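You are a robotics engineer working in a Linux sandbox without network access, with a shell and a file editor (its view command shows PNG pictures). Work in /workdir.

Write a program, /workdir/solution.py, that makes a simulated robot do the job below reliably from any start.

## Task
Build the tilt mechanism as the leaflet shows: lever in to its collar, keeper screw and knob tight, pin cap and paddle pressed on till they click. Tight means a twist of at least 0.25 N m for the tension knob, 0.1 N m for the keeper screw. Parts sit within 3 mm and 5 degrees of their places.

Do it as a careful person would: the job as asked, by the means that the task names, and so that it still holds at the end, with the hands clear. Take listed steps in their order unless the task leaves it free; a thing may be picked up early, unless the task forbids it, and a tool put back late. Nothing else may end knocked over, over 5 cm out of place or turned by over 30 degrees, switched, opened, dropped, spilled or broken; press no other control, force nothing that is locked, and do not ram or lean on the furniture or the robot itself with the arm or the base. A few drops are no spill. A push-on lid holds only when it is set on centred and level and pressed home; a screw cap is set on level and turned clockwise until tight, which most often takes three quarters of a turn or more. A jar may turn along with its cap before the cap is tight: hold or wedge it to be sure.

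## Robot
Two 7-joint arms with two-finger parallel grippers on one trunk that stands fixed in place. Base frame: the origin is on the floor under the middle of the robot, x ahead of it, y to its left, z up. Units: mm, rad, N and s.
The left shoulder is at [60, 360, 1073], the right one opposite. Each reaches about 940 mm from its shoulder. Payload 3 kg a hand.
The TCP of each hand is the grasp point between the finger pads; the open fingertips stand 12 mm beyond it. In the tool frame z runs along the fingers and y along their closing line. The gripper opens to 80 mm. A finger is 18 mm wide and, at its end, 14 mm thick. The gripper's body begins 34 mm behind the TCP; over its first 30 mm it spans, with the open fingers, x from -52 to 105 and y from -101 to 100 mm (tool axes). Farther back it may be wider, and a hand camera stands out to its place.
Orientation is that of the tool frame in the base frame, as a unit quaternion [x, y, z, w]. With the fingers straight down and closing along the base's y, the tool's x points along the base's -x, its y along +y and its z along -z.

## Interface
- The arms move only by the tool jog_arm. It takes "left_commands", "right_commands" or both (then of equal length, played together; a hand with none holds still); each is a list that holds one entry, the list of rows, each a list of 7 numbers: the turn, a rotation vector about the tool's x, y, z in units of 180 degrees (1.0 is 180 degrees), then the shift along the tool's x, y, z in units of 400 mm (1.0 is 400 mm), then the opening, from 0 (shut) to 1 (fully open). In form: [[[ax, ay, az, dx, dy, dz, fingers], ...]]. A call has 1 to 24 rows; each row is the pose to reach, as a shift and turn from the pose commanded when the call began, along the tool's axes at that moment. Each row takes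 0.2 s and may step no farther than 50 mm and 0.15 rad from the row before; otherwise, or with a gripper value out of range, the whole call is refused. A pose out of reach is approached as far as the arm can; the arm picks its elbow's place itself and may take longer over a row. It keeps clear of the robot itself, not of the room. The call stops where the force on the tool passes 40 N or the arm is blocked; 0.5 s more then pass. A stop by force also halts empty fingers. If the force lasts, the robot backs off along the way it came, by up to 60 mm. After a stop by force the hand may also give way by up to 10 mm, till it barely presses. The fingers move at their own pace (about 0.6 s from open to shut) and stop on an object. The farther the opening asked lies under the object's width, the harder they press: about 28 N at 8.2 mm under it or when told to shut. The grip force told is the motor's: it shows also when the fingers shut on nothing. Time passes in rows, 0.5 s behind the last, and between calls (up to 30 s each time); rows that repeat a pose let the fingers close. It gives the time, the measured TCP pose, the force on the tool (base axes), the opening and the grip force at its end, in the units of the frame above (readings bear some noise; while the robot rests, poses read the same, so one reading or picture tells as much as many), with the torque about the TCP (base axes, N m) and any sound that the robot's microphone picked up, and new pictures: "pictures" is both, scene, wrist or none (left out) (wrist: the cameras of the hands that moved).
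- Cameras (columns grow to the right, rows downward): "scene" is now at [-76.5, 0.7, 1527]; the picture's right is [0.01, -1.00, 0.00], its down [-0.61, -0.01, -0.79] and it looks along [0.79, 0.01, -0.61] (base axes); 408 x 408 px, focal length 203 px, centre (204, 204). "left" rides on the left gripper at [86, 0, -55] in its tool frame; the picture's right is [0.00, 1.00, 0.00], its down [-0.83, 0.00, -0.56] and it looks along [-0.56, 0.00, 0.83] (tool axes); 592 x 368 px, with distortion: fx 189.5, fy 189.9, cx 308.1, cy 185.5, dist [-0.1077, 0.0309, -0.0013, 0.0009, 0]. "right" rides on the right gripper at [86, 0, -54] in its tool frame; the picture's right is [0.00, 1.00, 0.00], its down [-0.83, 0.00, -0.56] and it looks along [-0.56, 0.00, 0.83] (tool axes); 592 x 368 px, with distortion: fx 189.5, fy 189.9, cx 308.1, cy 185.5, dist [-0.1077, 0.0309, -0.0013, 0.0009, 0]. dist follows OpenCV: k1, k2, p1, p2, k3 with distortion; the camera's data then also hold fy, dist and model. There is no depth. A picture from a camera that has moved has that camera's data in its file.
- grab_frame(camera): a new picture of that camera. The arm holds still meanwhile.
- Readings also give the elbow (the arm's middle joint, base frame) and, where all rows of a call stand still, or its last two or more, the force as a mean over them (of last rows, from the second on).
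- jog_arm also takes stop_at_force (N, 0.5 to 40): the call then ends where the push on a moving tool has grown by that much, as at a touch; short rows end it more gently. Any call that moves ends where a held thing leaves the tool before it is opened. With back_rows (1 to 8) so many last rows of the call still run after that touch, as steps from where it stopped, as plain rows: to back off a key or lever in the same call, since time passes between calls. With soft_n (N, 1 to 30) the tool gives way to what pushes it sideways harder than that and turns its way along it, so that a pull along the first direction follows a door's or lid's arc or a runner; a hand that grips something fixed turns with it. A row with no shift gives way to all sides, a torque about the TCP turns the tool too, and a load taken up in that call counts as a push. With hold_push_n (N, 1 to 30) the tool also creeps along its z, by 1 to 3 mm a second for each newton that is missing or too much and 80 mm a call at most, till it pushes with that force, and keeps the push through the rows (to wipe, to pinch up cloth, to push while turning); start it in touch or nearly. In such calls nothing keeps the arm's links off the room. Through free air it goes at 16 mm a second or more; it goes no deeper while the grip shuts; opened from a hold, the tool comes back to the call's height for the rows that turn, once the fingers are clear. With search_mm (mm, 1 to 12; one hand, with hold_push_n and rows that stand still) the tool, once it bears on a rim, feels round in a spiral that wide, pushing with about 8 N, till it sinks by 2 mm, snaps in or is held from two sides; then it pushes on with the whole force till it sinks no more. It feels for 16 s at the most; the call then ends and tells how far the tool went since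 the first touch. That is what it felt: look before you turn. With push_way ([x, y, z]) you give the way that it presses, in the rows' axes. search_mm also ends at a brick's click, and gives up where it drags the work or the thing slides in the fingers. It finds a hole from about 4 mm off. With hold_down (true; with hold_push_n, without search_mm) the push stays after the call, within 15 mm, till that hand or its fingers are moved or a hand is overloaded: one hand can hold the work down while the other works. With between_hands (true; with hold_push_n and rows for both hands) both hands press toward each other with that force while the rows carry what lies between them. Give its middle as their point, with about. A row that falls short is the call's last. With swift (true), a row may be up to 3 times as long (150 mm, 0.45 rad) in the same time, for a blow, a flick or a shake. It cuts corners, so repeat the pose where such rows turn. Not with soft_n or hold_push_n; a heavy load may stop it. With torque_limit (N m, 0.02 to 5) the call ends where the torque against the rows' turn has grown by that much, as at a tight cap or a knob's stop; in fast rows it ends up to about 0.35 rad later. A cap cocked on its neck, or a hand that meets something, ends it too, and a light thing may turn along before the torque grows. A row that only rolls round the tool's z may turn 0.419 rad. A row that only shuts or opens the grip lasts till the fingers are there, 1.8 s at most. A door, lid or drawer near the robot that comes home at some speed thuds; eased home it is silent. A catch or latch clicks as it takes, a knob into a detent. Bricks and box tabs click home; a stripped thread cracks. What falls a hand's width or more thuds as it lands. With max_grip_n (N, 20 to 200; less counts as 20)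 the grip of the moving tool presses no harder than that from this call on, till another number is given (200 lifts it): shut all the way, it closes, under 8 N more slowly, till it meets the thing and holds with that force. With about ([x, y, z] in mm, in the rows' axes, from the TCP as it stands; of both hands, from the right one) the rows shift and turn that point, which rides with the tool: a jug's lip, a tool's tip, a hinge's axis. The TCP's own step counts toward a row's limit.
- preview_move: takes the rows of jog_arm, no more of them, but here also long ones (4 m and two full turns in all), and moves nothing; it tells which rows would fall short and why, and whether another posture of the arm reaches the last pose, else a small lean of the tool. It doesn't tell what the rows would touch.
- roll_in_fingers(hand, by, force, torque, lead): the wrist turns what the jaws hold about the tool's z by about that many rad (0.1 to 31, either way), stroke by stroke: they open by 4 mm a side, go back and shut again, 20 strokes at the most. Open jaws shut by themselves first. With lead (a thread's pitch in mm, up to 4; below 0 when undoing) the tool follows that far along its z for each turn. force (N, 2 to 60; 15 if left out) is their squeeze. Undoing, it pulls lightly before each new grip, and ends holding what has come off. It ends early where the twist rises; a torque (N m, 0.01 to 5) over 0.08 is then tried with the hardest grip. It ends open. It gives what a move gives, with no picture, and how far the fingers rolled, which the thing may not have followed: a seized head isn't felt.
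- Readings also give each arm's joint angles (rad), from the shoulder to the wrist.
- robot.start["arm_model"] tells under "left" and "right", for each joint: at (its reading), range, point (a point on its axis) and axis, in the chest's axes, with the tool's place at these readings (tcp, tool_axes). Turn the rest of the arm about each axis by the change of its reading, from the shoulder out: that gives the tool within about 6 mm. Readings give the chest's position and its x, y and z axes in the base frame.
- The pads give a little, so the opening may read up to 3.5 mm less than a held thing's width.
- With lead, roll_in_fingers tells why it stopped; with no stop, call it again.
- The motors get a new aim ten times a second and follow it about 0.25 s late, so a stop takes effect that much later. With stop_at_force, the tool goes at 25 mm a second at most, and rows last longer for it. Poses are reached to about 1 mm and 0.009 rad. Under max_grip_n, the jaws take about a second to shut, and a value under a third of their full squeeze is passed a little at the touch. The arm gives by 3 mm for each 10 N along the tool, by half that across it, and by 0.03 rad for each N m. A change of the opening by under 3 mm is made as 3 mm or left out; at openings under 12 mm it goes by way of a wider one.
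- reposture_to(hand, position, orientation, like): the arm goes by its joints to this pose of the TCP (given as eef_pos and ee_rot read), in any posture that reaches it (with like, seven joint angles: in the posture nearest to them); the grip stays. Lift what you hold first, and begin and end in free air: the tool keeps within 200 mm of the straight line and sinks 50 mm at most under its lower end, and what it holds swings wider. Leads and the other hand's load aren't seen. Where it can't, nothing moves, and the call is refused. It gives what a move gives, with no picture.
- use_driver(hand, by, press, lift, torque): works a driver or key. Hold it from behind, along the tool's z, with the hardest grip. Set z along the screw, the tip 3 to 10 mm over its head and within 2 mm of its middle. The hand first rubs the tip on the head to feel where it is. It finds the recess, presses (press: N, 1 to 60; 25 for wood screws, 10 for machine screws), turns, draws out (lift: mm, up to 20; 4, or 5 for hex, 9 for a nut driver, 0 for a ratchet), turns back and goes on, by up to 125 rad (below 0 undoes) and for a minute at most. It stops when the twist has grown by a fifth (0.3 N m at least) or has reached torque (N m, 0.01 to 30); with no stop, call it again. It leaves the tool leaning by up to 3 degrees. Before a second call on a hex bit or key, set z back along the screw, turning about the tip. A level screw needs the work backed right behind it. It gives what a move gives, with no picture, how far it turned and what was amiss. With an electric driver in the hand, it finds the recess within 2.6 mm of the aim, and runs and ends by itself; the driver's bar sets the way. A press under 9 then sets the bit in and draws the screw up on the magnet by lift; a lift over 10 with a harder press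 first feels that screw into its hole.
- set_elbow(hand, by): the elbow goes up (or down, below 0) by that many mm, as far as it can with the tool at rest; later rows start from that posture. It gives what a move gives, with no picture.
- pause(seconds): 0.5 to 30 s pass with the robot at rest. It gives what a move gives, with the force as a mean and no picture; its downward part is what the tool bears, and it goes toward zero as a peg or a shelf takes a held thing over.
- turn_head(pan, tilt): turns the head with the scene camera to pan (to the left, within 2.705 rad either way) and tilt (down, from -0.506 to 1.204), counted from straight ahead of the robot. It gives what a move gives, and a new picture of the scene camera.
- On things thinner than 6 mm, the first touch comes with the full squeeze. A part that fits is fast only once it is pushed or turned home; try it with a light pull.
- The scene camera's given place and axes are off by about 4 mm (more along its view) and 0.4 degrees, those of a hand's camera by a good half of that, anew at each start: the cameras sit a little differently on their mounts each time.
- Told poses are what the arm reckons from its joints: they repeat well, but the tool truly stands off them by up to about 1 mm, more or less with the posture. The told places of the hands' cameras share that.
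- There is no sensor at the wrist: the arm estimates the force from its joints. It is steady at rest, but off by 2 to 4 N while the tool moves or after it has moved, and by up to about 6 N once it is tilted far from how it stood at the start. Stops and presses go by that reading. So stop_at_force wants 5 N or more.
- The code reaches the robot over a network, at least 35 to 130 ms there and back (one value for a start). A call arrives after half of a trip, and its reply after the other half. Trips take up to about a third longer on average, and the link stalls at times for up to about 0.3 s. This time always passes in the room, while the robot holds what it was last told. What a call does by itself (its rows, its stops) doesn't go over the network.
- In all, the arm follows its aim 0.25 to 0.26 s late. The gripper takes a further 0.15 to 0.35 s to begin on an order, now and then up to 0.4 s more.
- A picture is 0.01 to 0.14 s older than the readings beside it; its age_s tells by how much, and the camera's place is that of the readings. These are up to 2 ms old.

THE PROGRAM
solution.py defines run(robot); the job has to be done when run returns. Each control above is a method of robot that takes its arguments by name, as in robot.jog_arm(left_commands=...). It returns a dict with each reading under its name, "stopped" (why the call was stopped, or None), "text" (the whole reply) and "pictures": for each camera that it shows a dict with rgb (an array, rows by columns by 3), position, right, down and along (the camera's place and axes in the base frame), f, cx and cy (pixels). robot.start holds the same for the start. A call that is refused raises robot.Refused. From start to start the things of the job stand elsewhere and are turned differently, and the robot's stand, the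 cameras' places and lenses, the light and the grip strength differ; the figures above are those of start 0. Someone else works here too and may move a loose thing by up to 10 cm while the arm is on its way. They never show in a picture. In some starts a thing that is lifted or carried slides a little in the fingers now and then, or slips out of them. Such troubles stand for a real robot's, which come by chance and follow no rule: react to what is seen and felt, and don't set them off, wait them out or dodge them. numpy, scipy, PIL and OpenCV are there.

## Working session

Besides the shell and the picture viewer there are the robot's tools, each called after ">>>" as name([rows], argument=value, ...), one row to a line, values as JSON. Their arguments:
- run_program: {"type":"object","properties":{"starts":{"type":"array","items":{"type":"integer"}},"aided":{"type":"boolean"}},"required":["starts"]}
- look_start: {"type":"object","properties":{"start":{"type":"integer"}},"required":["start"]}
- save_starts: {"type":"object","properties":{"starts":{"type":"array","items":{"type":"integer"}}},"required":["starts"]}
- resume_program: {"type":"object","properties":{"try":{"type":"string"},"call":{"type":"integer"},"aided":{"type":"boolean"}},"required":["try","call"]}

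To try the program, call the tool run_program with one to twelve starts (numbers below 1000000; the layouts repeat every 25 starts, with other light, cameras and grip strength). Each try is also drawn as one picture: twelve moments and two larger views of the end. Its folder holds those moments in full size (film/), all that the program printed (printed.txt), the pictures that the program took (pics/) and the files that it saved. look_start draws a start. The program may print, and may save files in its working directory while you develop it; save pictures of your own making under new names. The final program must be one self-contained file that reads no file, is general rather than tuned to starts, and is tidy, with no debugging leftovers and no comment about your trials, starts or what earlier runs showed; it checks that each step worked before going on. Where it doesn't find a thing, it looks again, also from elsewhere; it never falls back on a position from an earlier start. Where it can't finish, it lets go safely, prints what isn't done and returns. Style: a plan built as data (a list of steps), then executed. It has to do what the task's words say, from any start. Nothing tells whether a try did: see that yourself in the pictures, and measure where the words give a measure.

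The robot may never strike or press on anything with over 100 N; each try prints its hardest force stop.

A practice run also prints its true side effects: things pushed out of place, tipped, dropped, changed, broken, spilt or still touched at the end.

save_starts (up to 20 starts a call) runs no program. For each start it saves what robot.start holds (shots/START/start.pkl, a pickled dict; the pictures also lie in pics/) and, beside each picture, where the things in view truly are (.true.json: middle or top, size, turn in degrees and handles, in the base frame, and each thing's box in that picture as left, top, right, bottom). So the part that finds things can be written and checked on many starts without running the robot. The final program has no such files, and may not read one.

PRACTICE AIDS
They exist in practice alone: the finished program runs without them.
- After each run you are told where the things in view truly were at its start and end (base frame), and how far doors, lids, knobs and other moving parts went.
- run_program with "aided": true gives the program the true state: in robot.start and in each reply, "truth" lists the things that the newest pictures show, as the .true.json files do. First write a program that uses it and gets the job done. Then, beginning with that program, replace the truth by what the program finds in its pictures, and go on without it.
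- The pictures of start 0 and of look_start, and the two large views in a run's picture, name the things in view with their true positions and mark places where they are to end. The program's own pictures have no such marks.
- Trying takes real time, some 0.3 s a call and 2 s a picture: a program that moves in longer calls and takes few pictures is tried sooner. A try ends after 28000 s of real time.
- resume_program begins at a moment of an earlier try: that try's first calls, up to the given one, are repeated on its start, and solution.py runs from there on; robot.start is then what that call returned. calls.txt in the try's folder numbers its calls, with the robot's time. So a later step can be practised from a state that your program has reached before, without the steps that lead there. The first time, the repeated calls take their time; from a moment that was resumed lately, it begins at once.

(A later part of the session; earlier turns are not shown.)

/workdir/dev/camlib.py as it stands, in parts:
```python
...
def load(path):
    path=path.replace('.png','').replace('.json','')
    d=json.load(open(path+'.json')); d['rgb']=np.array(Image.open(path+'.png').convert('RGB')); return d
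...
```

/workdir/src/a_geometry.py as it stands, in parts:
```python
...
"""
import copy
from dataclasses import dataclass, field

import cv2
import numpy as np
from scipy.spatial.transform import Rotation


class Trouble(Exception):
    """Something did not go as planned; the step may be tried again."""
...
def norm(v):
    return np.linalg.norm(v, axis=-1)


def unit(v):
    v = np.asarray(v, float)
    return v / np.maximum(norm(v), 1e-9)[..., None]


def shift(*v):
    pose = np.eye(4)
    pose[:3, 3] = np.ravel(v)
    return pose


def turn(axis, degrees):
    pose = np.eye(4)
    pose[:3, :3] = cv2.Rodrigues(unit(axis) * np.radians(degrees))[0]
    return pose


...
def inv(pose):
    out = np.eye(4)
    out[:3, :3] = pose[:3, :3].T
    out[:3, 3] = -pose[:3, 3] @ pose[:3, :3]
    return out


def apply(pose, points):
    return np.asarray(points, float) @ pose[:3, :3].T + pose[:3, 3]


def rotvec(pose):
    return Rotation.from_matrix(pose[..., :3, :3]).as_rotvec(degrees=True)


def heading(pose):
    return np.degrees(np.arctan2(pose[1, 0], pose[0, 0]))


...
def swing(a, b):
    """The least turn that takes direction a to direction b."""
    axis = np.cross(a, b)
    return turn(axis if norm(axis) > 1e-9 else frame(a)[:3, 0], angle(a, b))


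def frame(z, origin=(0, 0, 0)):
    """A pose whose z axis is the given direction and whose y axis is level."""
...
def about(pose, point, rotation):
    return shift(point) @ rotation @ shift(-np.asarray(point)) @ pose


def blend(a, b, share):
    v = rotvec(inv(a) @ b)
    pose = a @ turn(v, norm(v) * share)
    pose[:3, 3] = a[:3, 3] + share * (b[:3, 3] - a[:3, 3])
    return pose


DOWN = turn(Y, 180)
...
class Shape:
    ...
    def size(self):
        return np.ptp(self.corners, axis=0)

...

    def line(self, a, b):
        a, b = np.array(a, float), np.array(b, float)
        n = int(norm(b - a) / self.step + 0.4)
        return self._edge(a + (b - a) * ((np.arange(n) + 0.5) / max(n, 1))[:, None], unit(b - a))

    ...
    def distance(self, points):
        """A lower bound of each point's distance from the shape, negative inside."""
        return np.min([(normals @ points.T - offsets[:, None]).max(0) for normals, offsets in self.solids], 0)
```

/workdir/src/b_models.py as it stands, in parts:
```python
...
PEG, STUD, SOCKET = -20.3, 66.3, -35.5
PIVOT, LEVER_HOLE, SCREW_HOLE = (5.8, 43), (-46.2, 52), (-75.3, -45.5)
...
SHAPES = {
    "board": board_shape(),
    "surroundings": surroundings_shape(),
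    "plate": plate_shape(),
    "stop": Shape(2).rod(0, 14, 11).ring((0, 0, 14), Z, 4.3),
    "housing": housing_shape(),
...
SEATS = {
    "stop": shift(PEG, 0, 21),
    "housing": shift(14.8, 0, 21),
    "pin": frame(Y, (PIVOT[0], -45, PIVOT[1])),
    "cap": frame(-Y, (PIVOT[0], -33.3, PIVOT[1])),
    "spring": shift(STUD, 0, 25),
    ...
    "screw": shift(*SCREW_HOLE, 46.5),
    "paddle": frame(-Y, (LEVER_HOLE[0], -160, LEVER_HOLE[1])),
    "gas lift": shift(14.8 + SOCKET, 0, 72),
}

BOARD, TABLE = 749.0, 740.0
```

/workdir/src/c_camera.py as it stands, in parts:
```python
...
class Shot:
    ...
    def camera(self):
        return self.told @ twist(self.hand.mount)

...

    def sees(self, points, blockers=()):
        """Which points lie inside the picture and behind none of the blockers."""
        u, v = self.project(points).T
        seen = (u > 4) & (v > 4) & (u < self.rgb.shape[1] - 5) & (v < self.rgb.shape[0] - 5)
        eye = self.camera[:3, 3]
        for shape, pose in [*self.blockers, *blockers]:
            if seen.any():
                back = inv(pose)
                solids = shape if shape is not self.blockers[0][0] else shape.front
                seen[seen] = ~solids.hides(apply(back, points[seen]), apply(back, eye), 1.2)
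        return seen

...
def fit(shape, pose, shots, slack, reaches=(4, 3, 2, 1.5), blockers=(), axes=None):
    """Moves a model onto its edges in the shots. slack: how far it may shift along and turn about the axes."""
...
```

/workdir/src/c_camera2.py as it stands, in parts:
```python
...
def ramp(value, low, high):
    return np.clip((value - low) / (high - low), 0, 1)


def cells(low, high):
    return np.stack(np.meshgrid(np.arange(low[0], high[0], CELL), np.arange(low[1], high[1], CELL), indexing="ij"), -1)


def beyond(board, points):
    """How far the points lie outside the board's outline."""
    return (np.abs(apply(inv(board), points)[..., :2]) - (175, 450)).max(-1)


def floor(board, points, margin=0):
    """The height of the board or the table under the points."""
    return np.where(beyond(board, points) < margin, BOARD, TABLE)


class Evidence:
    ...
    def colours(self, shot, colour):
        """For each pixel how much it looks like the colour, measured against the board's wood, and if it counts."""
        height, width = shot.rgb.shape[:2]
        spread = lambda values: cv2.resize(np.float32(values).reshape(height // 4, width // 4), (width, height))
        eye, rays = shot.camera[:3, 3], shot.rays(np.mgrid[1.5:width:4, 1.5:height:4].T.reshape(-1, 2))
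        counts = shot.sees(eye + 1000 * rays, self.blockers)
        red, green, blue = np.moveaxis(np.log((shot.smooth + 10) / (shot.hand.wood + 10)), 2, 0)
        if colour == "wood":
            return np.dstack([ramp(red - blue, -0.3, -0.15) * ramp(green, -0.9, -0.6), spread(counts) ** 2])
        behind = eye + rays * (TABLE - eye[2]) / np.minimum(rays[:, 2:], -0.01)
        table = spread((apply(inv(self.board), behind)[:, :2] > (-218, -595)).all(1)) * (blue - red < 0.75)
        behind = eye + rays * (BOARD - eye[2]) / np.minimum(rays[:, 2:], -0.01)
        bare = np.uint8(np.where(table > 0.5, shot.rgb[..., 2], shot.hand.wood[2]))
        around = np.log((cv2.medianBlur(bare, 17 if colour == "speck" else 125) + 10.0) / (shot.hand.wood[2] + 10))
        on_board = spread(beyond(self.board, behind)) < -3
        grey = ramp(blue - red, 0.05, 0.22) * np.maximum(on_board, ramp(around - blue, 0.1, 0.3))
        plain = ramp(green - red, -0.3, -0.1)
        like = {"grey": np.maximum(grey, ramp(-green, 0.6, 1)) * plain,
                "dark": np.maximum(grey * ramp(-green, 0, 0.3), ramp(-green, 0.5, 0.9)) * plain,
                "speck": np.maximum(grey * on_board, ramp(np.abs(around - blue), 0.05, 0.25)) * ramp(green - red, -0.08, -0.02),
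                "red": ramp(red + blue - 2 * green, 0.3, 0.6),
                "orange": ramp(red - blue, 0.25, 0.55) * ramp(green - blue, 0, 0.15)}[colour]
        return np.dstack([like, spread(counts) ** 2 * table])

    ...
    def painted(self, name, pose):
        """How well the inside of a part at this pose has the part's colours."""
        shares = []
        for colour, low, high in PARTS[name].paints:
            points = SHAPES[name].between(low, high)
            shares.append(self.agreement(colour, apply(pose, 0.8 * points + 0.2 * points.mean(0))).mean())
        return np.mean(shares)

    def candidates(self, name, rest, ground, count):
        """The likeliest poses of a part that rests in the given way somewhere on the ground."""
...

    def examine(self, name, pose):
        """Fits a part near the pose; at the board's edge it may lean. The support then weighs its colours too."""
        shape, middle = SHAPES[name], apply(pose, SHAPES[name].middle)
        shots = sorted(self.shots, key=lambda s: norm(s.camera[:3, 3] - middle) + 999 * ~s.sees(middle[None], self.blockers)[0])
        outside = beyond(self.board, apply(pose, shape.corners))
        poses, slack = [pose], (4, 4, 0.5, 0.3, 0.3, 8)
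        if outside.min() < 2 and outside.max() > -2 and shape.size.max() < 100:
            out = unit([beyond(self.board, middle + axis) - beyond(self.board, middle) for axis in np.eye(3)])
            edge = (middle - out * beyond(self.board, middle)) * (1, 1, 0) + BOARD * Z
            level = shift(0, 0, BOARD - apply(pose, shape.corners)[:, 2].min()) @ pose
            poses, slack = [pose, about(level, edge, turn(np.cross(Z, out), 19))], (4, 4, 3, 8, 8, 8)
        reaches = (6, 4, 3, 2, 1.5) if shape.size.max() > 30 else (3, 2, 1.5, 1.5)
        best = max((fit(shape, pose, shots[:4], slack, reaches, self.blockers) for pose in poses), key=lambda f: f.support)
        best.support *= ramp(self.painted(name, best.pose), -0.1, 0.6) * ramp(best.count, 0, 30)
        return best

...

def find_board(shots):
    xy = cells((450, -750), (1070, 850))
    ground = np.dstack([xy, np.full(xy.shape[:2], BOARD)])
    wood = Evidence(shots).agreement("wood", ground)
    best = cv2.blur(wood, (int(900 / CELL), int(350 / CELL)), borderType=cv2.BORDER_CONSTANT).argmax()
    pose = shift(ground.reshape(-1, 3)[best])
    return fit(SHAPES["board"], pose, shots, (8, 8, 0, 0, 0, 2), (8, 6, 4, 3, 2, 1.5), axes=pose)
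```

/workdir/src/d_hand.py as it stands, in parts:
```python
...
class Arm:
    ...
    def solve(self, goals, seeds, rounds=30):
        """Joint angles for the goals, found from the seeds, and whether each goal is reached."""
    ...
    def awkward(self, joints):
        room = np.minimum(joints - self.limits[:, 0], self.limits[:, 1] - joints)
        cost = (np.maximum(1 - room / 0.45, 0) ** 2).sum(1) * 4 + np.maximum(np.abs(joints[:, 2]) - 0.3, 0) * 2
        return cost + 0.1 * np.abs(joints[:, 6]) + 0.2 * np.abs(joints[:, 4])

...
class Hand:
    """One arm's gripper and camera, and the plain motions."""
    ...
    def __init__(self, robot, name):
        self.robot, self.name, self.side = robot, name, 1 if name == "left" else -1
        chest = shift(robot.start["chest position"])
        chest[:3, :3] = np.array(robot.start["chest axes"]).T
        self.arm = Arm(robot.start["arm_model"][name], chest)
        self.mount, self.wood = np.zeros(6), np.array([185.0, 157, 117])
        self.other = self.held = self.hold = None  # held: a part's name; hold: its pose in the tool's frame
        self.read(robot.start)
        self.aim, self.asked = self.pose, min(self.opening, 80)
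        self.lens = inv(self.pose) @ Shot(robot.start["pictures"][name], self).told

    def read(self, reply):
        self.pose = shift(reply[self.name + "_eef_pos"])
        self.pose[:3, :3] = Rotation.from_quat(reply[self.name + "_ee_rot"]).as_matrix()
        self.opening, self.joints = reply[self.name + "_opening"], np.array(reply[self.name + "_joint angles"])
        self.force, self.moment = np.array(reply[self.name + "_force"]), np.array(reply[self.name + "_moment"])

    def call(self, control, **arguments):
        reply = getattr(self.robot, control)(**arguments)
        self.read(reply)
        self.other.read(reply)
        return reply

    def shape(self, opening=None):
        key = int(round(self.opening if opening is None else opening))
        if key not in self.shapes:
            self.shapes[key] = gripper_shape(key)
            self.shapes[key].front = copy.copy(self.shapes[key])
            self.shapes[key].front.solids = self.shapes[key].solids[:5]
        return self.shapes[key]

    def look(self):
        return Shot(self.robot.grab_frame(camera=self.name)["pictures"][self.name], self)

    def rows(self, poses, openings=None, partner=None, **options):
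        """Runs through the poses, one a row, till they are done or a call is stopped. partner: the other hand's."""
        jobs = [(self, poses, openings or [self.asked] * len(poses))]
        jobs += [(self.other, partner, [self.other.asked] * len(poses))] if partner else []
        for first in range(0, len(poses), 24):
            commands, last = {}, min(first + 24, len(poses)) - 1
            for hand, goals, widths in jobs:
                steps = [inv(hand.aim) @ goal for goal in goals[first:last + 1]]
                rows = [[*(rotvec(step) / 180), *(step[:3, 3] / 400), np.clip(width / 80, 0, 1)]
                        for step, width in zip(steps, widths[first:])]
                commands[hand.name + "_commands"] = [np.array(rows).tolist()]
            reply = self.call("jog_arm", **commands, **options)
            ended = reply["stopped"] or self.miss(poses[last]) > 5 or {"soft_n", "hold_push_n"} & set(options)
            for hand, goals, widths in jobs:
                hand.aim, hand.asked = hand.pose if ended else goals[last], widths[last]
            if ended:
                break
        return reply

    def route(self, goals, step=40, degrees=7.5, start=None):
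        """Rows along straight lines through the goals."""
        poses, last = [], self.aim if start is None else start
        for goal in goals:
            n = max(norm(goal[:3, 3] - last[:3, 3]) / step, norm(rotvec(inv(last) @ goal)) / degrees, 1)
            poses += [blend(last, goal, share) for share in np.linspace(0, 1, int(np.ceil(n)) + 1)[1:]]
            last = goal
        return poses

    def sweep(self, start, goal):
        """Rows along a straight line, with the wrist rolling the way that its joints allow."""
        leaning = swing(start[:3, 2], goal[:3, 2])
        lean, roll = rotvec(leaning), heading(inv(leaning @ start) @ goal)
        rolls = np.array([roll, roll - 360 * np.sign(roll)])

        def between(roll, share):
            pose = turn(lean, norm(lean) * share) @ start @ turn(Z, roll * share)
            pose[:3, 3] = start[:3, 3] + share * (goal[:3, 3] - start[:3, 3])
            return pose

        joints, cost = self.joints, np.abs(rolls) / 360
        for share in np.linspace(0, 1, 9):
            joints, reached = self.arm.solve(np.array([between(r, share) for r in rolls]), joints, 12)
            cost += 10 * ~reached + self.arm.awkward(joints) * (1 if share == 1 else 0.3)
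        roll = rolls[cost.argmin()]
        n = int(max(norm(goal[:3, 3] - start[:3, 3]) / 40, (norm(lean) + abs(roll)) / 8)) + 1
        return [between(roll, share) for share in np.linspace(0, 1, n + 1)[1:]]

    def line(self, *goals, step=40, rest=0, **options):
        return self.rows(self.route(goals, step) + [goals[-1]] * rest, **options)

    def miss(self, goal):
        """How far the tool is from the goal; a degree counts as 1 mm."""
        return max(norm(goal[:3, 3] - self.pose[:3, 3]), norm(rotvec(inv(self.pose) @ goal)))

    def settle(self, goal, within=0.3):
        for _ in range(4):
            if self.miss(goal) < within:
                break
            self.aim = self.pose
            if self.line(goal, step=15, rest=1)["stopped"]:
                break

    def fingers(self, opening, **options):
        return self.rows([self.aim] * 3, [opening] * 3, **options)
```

```bash
cd /workdir; cp -r src tmp/src_before_full; cat > src/b_parts.py <<'EOF'


# ---------------------------------------------------------------- the parts: how they look, lie, are held and go in

@dataclass(eq=False)
class Grip:
    pose: np.ndarray  # the tool in the part's frame
    width: float
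    cost: float = 0
    rough: bool = False  # good only for moving the part to a better place
    doubt: float = 0  # how much narrower than width the part may turn out between the fingers


@dataclass
class Part:
    hand: str
    paints: list  # colours, each with the range of z that has it
    rests: list  # how it may lie: the slope of its z and its spin about it; the proper way comes first
    spin: float  # it is the same when turned about its z by this much
    grips: list
    way: list = ()  # the shifts from its seat through which it goes in
    home: float = 3  # how far short of the way's last point it may stop
    cradle: np.ndarray = None  # where the board keeps it
    squeeze: float = 0  # the opening asked to hold it

    @property
    def turns(self):
        return [turn(Z, degrees) for degrees in np.arange(0, 360, self.spin)]


def grips(z, width, pitches, spins=(0,), at=(0, 0), x=0, back=0, cost=0, **kind):
    """Grips across a part at the height z, the first pitch and spin being the best. Pitch 0 is from its top."""
    return [Grip(shift(*at, z) @ turn(Z, spin) @ turn(Y, pitch) @ DOWN @ shift(x, 0, -back), width,
                 cost + 0.5 * i + 0.1 * j, **kind) for i, pitch in enumerate(pitches) for j, spin in enumerate(spins)]


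def straight(start, end=0):
    return [(0, 0, start), (0, 0, end)]


def grounded(name, pose, height):
    return shift(0, 0, height - apply(pose, SHAPES[name].corners)[:, 2].min()) @ pose


def resting(name, slope, spin):
    """The pose of a part that lies on a floor at the origin."""
    pose = turn(Y, 90 - slope) @ turn(Z, spin)
    return grounded(name, shift(-apply(pose, SHAPES[name].middle)) @ pose, 0)


UPRIGHT, LYING, INVERTED = (90, 0), (0, 0), (-90, 0)
DARK, GREY = [("dark", 0, 999)], [("grey", 0, 999)]
TUMBLED = (45, -45, 60, -60, 90, -90, 135, -135)
SCOOPS = [Grip(shift(0, 0, 9) @ turn(Y, 78) @ turn(Z, spin) @ DOWN @ shift(x, 0, -9.6), 15, 2 + abs(x) / 4 + np.sin(np.radians(spin)) ** 2,
               rough=True, doubt=11) for spin in range(0, 360, 15) for x in (0, 5, -5)]

# In the order in which they are looked for: what is easy to tell comes first.
PARTS = {
    "plate": Part("left", [("dark", 19, 21)], [UPRIGHT], 360,
                  grips(55, 66, (0, -12, 12, -24, 24), (0, 180), at=(-5, 0))),
    "gas lift": Part("right", [("grey", 0, 85), ("dark", 85, 200)], [LYING], 7.5,
                     grips(128, 49, (90, -90, 75, -75)) + grips(165, 49, (60, 30, 0), cost=3),
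                     straight(36), 8, cradle=frame(-Y, (-78, -140, 28))),
    "housing": Part("left", DARK, [UPRIGHT, (0, 90), (0, -90)], 360,
                    grips(66, 39, (0,), (90, 270, 75, 105, 255, 285), at=(SOCKET, 0))
                    + grips(68, 39, (-15, -28, 15), (90, 270), at=(SOCKET, 0), cost=1)
                    + grips(68, 39, (0, -15, -28), (45, 135, 225, 315, 0, 180), at=(SOCKET, 0), cost=2, rough=True)
                    + grips(66, 39, TUMBLED[:4], (90, 270), at=(SOCKET, 0), cost=4), straight(68)),
    "screwdriver": Part("right", [("red", 101, 124), ("dark", 124, 190)], [(2.3, 0)], 7.5,
                        grips(147, 32, (-90,), back=6)),
    "paddle": Part("right", DARK, [LYING], 180,
                   grips(12, 15, (90, 75), (0, 3.5, -3.5, 7, -7), back=8.5)
                   + grips(55, 42.6, (90, -90, 75, -75), back=8, cost=2, rough=True), straight(30), 12),
    "lever": Part("right", DARK, [LYING], 7.5, grips(118, 7.6, (90, 75), back=6.5) + grips(118, 7.6, (90, -90), back=9.5, cost=2),
                  straight(86), 2, cradle=frame(-Y, (-139, -80, 14))),
    "pin": Part("left", GREY, [(3, 0)], 15, grips(85, 15.8, (-50, -60, -70), x=-5.7, back=8.7)
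                + grips(50, 7.8, (-90, 90), back=8, cost=2, rough=True), straight(90), 4, cradle=frame(Y, (-134, 275.3, 14))),
    "washer": Part("left", GREY, [UPRIGHT], 15, grips(11, 34.2, (0,)) + grips(13.4, 34.2, (0,), cost=2), straight(24), 6,
                   cradle=shift(-5, 325, 7)),
    "stop": Part("left", [("red", 0, 99)], [UPRIGHT, LYING], 7.5,
                 grips(15, 22, (0,)) + grips(16.3, 22, (-15, -28, 15), cost=1, rough=True)
                 + grips(7, 22, (60, -60, 90), back=7, cost=3, rough=True), straight(50), 8, squeeze=19.5),
    "cap": Part("right", [("orange", 0, 99)], [UPRIGHT, LYING], 15,
                grips(17, 16.8, (-28,)) + grips(16.5, 16.8, (0, -15, 15), cost=1, rough=True)
                + grips(11, 16.8, (-75, -60), back=9, cost=3) + grips(9, 16.8, (60, 90), back=9, cost=4, rough=True), straight(22), 6),
    "keeper": Part("right", GREY, [UPRIGHT, (0, 90), (0, -90)], 360,
                   grips(38, 25.3, (-10, -20, -30), (-90,), at=(-13.5, 0)) + grips(38, 25.3, (10, 20), (90,), at=(-13.5, 0), cost=2)
                   + grips(36, 15.2, (0, -20, 20), (0, 180), at=(-13.5, 0), cost=2, rough=True)
                   + grips(30, 25.3, (-60, 60, -90, 90), (-90, 90), at=(-13.5, 0), back=9, cost=4),
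                   [(0, 1.5, 26), (0, 1.5, 9), (0, 0, 6), (0, 0, 0)], 4.5),
    "sleeve": Part("left", GREY, [UPRIGHT, LYING], 15,
                   grips(36, 46, (0, -15, -28, 15)) + grips(26, 46, TUMBLED, back=6, cost=3), straight(64), 8),
    "spring": Part("left", GREY, [UPRIGHT, LYING], 15,
                   grips(36, 34, (0, -15, -28, 15)) + grips(28, 34, TUMBLED, back=4, cost=3), straight(64), 2.5),
    "knob": Part("left", DARK, [UPRIGHT, LYING], 15,
                 grips(32, 52.5, (0,), doubt=2) + grips(34, 52.5, (-15, -28, 15), cost=1, rough=True, doubt=2)
                 + grips(28, 52.5, TUMBLED, back=7, cost=3, rough=True, doubt=2), straight(20, 10), 2.5),
    "screw": Part("right", [("speck", 0, 99)], [(12, 0), INVERTED], 15,
                  grips(13.4, 9.6, (75,), x=5.5, back=8.3) + SCOOPS
                  + grips(5, 4.7, (155, 180, 205), back=6.5, cost=2, rough=True), straight(17, 7.5), 2),
}
EOF
python3 - <<'EOF'
import re
p='/workdir/src/b_models.py'; s=open(p).read()
s=s.replace('''    "paddle": frame(-Y, (LEVER_HOLE[0], -160, LEVER_HOLE[1])),\n''','''    "paddle": frame(-Y, (LEVER_HOLE[0], -157.3, LEVER_HOLE[1])),\n''')
s=s.replace('''BOARD, TABLE = 749.0, 740.0
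''','''BOARD, TABLE = 749.0, 740.0
WORK = shift(-70, 55, 0) @ turn(Z, -10)  # the place on the board where both hands reach all round the plate
''')
open(p,'w').write(s)

p='/workdir/src/c_camera2.py'; s=open(p).read()
old=s[s.index('    def examine(self'):s.index('def find_board')]
new='''    def weigh(self, name, found):
        """Lets a fit's support count the part's colours too."""
        found.support *= ramp(self.painted(name, found.pose), -0.1, 0.6) * ramp(found.count, 0, 30)
        return found

    def examine(self, name, pose):
        """Fits a part near the pose; at the board's edge it may lean."""
        shape, middle = SHAPES[name], apply(pose, SHAPES[name].middle)
        shots = sorted(self.shots, key=lambda s: norm(s.camera[:3, 3] - middle) + 999 * ~s.sees(middle[None], self.blockers)[0])
        outside = beyond(self.board, apply(pose, shape.corners))
        poses, slack = [pose], (4, 4, 0.5, 0.3, 0.3, 8)
        if outside.min() < 2 and outside.max() > -2 and shape.size.max() < 100:
            out = unit([beyond(self.board, middle + axis) - beyond(self.board, middle) for axis in np.eye(3)])
            edge = (middle - out * beyond(self.board, middle)) * (1, 1, 0) + BOARD * Z
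            poses.append(about(grounded(name, pose, BOARD), edge, turn(np.cross(Z, out), 19)))
            slack = (4, 4, 3, 8, 8, 8)
        reaches = (6, 4, 3, 2, 1.5) if shape.size.max() > 30 else (3, 2, 1.5, 1.5)
        fits = [fit(shape, pose, shots[:4], slack, reaches, self.blockers) for pose in poses]
        return self.weigh(name, max(fits, key=lambda f: f.support))

    def search(self, name, centre, radius, tumbled=False):
        """The best places of a part within the radius of the centre, best first."""
        part, (x, y) = PARTS[name], self.board[:2, 3]
        low, high = np.maximum(centre[:2] - radius, (x - 225, y - 580)), np.minimum(centre[:2] + radius, (x + 195, y + 580))
        xy = cells(np.minimum(low, high - 20), np.maximum(high, low + 20))
        ground = np.dstack([xy, floor(self.board, np.dstack([xy, xy[..., :1]]))])
        fits = [] if part.cradle is None else [self.examine(name, self.board @ part.cradle)]
        if not fits or fits[0].support < 0.4:
            for rest in part.rests if tumbled or name == "screw" else part.rests[:1]:
                poses = self.candidates(name, resting(name, *rest), ground, 12 if name == "screw" else 5)
                fits += [self.examine(name, pose) for pose in poses]
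        return sorted(fits, key=lambda f: -f.support)


'''
s=s.replace(old,new)
s=s.replace("counts = shot.sees(eye + 1000 * rays, self.blockers)","counts = shot.sees(eye + 1000 * rays, self.blockers, 3)")
open(p,'w').write(s)

p='/workdir/src/c_camera.py'; s=open(p).read()
s=s.replace("def sees(self, points, blockers=()):","def sees(self, points, blockers=(), margin=1.2):").replace("apply(back, eye), 1.2)","apply(back, eye), margin)")
open(p,'w').write(s)

p='/workdir/src/d_hand.py'; s=open(p).read()
s=s.replace('''        self.other = self.held = self.hold = None  # held: a part's name; hold: its pose in the tool's frame
''','''        self.other = self.held = self.grip = None  # held: the name of the part that it has in the grip
        self.sounds, self.barred = [], []  # barred: poses that the hand failed to get to
''')
s=s.replace('''        reply = getattr(self.robot, control)(**arguments)
        self.read(reply)
        self.other.read(reply)
        return reply
''','''        try:
            reply = getattr(self.robot, control)(**arguments)
        except self.robot.Refused as refusal:
            raise Trouble(f"the robot refused a call: {refusal}") from refusal
        self.read(reply)
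        self.other.read(reply)
        self.sounds += [line for line in reply["text"].splitlines() if line.startswith("heard")]
        return reply

    def work(self, control, **arguments):
        """Calls one of the controls that move the hand by themselves."""
        reply = self.call(control, hand=self.name, **arguments)
        self.aim = self.pose
        return reply
''')
s=s.replace('''            ended = reply["stopped"] or self.miss(poses[last]) > 5 or {"soft_n", "hold_push_n"} & set(options)
''','''            ended = reply["stopped"] or self.short_of(poses[last])
''')
old=s[s.index('    def sweep(self'):s.index('    def line(self')]
new='''    def sweep(self, start, goal, joints):
        """Rows along a straight line, the wrist rolling the way that its joints allow; the last joints, or None."""
        leaning = swing(start[:3, 2], goal[:3, 2])
        lean, roll = rotvec(leaning), heading(inv(leaning @ start) @ goal)
        rolls = np.array([roll, roll - 360 * np.sign(roll)])

        def between(roll, share):
            pose = turn(lean, norm(lean) * share) @ start @ turn(Z, roll * share)
            pose[:3, 3] = start[:3, 3] + share * (goal[:3, 3] - start[:3, 3])
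            return pose

        cost, misses = np.abs(rolls) / 360, np.zeros(2)
        for share in np.linspace(0, 1, 9):
            joints, reached = self.arm.solve(np.array([between(r, share) for r in rolls]), joints, 14)
            cost, misses = cost + self.arm.awkward(joints) * (1 if share == 1 else 0.3), misses + ~reached
        best = (cost + 20 * misses).argmin()
        n = int(max(norm(goal[:3, 3] - start[:3, 3]) / 30, (norm(lean) + abs(rolls[best])) / 8)) + 1
        return [between(rolls[best], share) for share in np.linspace(0, 1, n + 1)[1:]], None if misses[best] else joints[best]

'''
s=s.replace(old,new)
s=s.replace('''    def settle(self, goal, within=0.3):
        for _ in range(4):
            if self.miss(goal) < within:
                break
            self.aim = self.pose
            if self.line(goal, step=15, rest=1)["stopped"]:
                break

    def fingers(self, opening, **options):
        return self.rows([self.aim] * 3, [opening] * 3, **options)
''','''    def short_of(self, goal):
        """Whether the tool is farther from the goal than the arm's give explains."""
        return self.miss(goal) > 5 + 0.5 * norm(self.force)

    def feel(self, *goals, force=6, step=2):
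        """Goes slowly through the goals; tells whether a touch or a loss stopped it."""
        return bool(self.line(*goals, step=step, stop_at_force=force)["stopped"])

    def settle(self, goal, within=0.45):
        for _ in range(3):
            if self.miss(goal) < within:
                break
            self.aim = self.pose
            if self.line(goal, step=3, rest=1)["stopped"]:
                break

    def fingers(self, opening):
        if abs(min(opening, 80) - self.asked) > 0.5:
            self.rows([self.aim] * 3, [min(opening, 80)] * 3)

    def bears(self, grip):
        """Whether the opening is that of the grip."""
        return max(grip.width - grip.doubt - 4.5, 0.8) < self.opening < grip.width + 3
''')
open(p,'w').write(s)
EOF
cat > src/e_bench.py <<'EOF'


# ---------------------------------------------------------------- the bench: where things are, and the ways between them

class Bench:
    """What is known of the table, and motions that keep clear of it."""

    def __init__(self, robot):
        self.hands = self.left, self.right = Hand(robot, "left"), Hand(robot, "right")
        self.left.other, self.right.other = self.right, self.left
        self.poses = {}  # the board and the loose things
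        self.mounted = {}  # the parts on the plate, in its frame
        self.tumbled = set()  # the parts that may have fallen
        self.watcher = None  # the hand that last measured the plate
        self.driver_home = None

    @property
    def board(self):
        return self.poses["board"]

    def hand_for(self, name):
        return getattr(self, PARTS[name].hand)

    def pose(self, name):
        for hand in self.hands:
            if hand.held == name:
                return hand.pose @ inv(hand.grip.pose)
        return self.poses["plate"] @ self.mounted[name] if name in self.mounted else self.poses[name]

    def middle(self, name):
        return apply(self.pose(name), SHAPES[name].middle)

    def seat(self, name):
        if name == "paddle":
            return self.pose("lever") @ inv(SEATS["lever"]) @ SEATS[name]
        return self.poses["plate"] @ SEATS[name]

    def things(self, *but):
        names = [*self.poses, *self.mounted, *(hand.held for hand in self.hands if hand.held)]
        return [(SHAPES[name], self.pose(name)) for name in names if name not in but]

    def points(self, *but):
        return np.vstack([apply(pose, shape.cloud) for shape, pose in self.things(*but)])

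    def cloud(self, hand, *but):
        """Points on everything that the hand must not meet."""
        other = hand.other
        arm = other.arm.links(other.joints[None])[0][:, None] + 75 * unit(np.indices((3, 3, 3)).reshape(3, -1).T - 1)
        return np.vstack([self.points(hand.held, *but), apply(other.pose, other.shape().cloud), arm.reshape(-1, 3)])

    def headroom(self, shape, pose):
        corners = apply(pose, shape.corners)
        return (corners[:, 2] - floor(self.board, corners, 2)).min()

    def room(self, hand, tool, cloud):
        """The room around a hand and its load."""
        bodies = [(hand.shape(), tool)] + ([(SHAPES[hand.held], tool @ inv(hand.grip.pose))] if hand.held else [])
        return min(min(gap(*body, cloud), self.headroom(*body)) for body in bodies)

    def rate(self, hand, ways, opening, cloud, costs=0, tight=1.0):
        """The index and the cost of the best of several ways, each a list of poses of the tool."""
        shape, best, least = hand.shape(min(opening, 80)), None, np.inf
        costs = np.zeros(len(ways)) + costs
        open_ways = [i for i, way in enumerate(ways) if all(self.headroom(shape, tool) > 0.3 for tool in way)]
        if not open_ways:
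            return best, least
        strain, joints = hand.arm.strain([ways[i][end] for end in (0, -1) for i in open_ways])
        costs = costs[open_ways] + strain.reshape(2, -1).max(0)
        costs += [3 * sum(apart(tool, pose) < 10 for pose in hand.barred for tool in ways[i]) for i in open_ways]
        links = hand.arm.links(joints[:len(open_ways)])
        for k in np.argsort(costs):
            if costs[k] - 0.3 >= least:
                break
            over = links[k][links[k][:, 0] > 460]
            if (over[:, 2] < BOARD + 75).any() or norm(cloud[::3, None] - links[k][-3:]).min() < 75:
                continue
            gaps = []
            for tool in ways[open_ways[k]]:
                gaps.append(gap(shape, tool, cloud))
                if gaps[-1] < tight:
                    break
            cost = costs[k] + 4 / max(min(gaps), 0.5) - 0.01 * np.mean(gaps) if min(gaps) >= tight else np.inf
            if cost < least:
                best, least = open_ways[k], cost
        return best, least

    def path(self, hand, start, goal, joints, cloud):
        """Rows that rise as far as is needed to pass over things, and the last joints; None if there is no way."""
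        ends = [(pose[:3, 3], self.room(hand, pose, cloud) - 1.5) for pose in (start, goal)]
        wanted = lambda pose: min(20, *(room + 0.1 * norm(pose[:3, 3] - end) for end, room in ends))
        needed = lambda pose: min(6, *(room + 0.03 * norm(pose[:3, 3] - end) - 1 for end, room in ends))
        raised = lambda pose, z: shift(0, 0, max(z - pose[2, 3], 0)) @ pose
        lowest = min(start[2, 3], goal[2, 3])
        if not hand.held and norm(goal[:2, 3] - start[:2, 3]) > 60:
            lowest = max(lowest, OVERHEAD + 15)
        best, most = None, -np.inf
        for back, z in itertools.product((0, 60), lowest + np.arange(0, 330, 22)):
            away, near = start @ shift(0, 0, -back), goal @ shift(0, 0, -back)
            across, last = hand.sweep(raised(away, z), raised(near, z), joints)
            if last is None:
                continue
            poses = hand.route([away, raised(away, z)], 20, start=start) + across + hand.route([near, goal], 20, start=across[-1])
            spare = np.inf
            for pose in poses:
                room = self.room(hand, pose, cloud)
                spare = min(spare, room - wanted(pose)) if room >= needed(pose) else -np.inf
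                if spare <= most + 1:
                    break
            else:
                best, most = (poses, last), spare
            if most >= -1:
                break
        return best

    def follow(self, hand, poses, cloud):
        """Runs through rows: quickly in the open, and slowly and by feel where they near something."""
        low = lambda pose: apply(pose, hand.shape().corners)[:, 2].min() < OVERHEAD
        rooms = [self.room(hand, pose, cloud) for pose in [hand.aim, *poses]]
        close = [min(before, after) < 18 or (low(b) and b[2, 3] < a[2, 3] - 1)
                 for before, after, a, b in zip(rooms, rooms[1:], [hand.aim, *poses], poses)]
        for careful, run in itertools.groupby(zip(close, poses), key=lambda pair: pair[0]):
            rows = [pose for _, pose in run]
            reply = hand.rows(rows, **({"stop_at_force": 12} if careful else {}))
            if reply["stopped"] or hand.short_of(rows[-1]):
                hand.barred.append(poses[-1])
                raise Trouble(f"the {hand.name} hand did not get through: {reply['stopped'] or 'out of reach'}")

    def travel(self, hand, goal):
        """Goes to the goal, if need be by way of an easy posture."""
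        cloud = self.cloud(hand)
        direct = self.path(hand, hand.aim, goal, hand.joints, cloud)
        if direct:
            return self.follow(hand, direct[0], cloud)
        for roll in (0, 90, -90):
            via = shift(620, self.board[1, 3] + 260 * hand.side, 1000) @ turn(Z, roll) @ DOWN
            first = self.path(hand, hand.aim, via, hand.joints, cloud)
            second = first and self.path(hand, via, goal, first[1], cloud)
            if second:
                return self.follow(hand, first[0] + second[0], cloud)
        hand.barred.append(goal)
        raise Trouble(f"the {hand.name} hand has no free way")

    def park(self, hand):
        if not hand.held and hand.miss(parked(hand)) > 20:
            self.travel(hand, parked(hand))


OVERHEAD = BOARD + 86  # no loose thing reaches above this


def parked(hand):
    return shift(470, 420 * hand.side, 1040) @ DOWN


def gap(shape, pose, cloud):
    """The room between a shape and the cloud, up to 40 mm."""
    near = apply(inv(pose), cloud)
    near = near[((near > shape.corners.min(0) - 40) & (near < shape.corners.max(0) + 40)).all(1)]
    return min(shape.distance(near).min(), 40) if len(near) else 40
EOF
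python3 - <<'EOF'
p='/workdir/src/a_geometry.py'; s=open(p).read()
s=s.replace("import copy\nfrom dataclasses import dataclass, field\n","import copy\nimport itertools\nfrom dataclasses import dataclass, field, replace\n")
s=s.replace("from scipy.spatial.transform import Rotation\n","from scipy.spatial import cKDTree\nfrom scipy.spatial.transform import Rotation\n")
s=s.replace('''def heading(pose):''','''def apart(a, b):
    """How far two poses differ; a degree counts as 1 mm."""
    return max(norm(a[:3, 3] - b[:3, 3]), norm(rotvec(inv(a) @ b)))


def heading(pose):''')
open(p,'w').write(s)
p='/workdir/src/d_hand.py'; s=open(p).read()
s=s.replace('''        """How far the tool is from the goal; a degree counts as 1 mm."""
        return max(norm(goal[:3, 3] - self.pose[:3, 3]), norm(rotvec(inv(self.pose) @ goal)))
''','''        return apart(self.pose, goal)
''')
s=s.replace('''        for goal in goals:
            n = max(norm(goal[:3, 3] - last[:3, 3]) / step, norm(rotvec(inv(last) @ goal)) / degrees, 1)
            poses += [blend(last, goal, share) for share in np.linspace(0, 1, int(np.ceil(n)) + 1)[1:]]
''','''        for goal in goals:
            n = max(norm(goal[:3, 3] - last[:3, 3]) / step, norm(rotvec(inv(last) @ goal)) / degrees) - 1e-6
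            poses += [blend(last, goal, share) for share in np.linspace(0, 1, int(np.ceil(n)) + 1)[1:]]
''')
s=s.replace('''        return self.rows(self.route(goals, step) + [goals[-1]] * rest, **options)''','''        return self.rows(self.route(goals, step) + [goals[-1]] * rest or [goals[-1]], **options)''')
open(p,'w').write(s)
EOF
```

```text
(no output)
```

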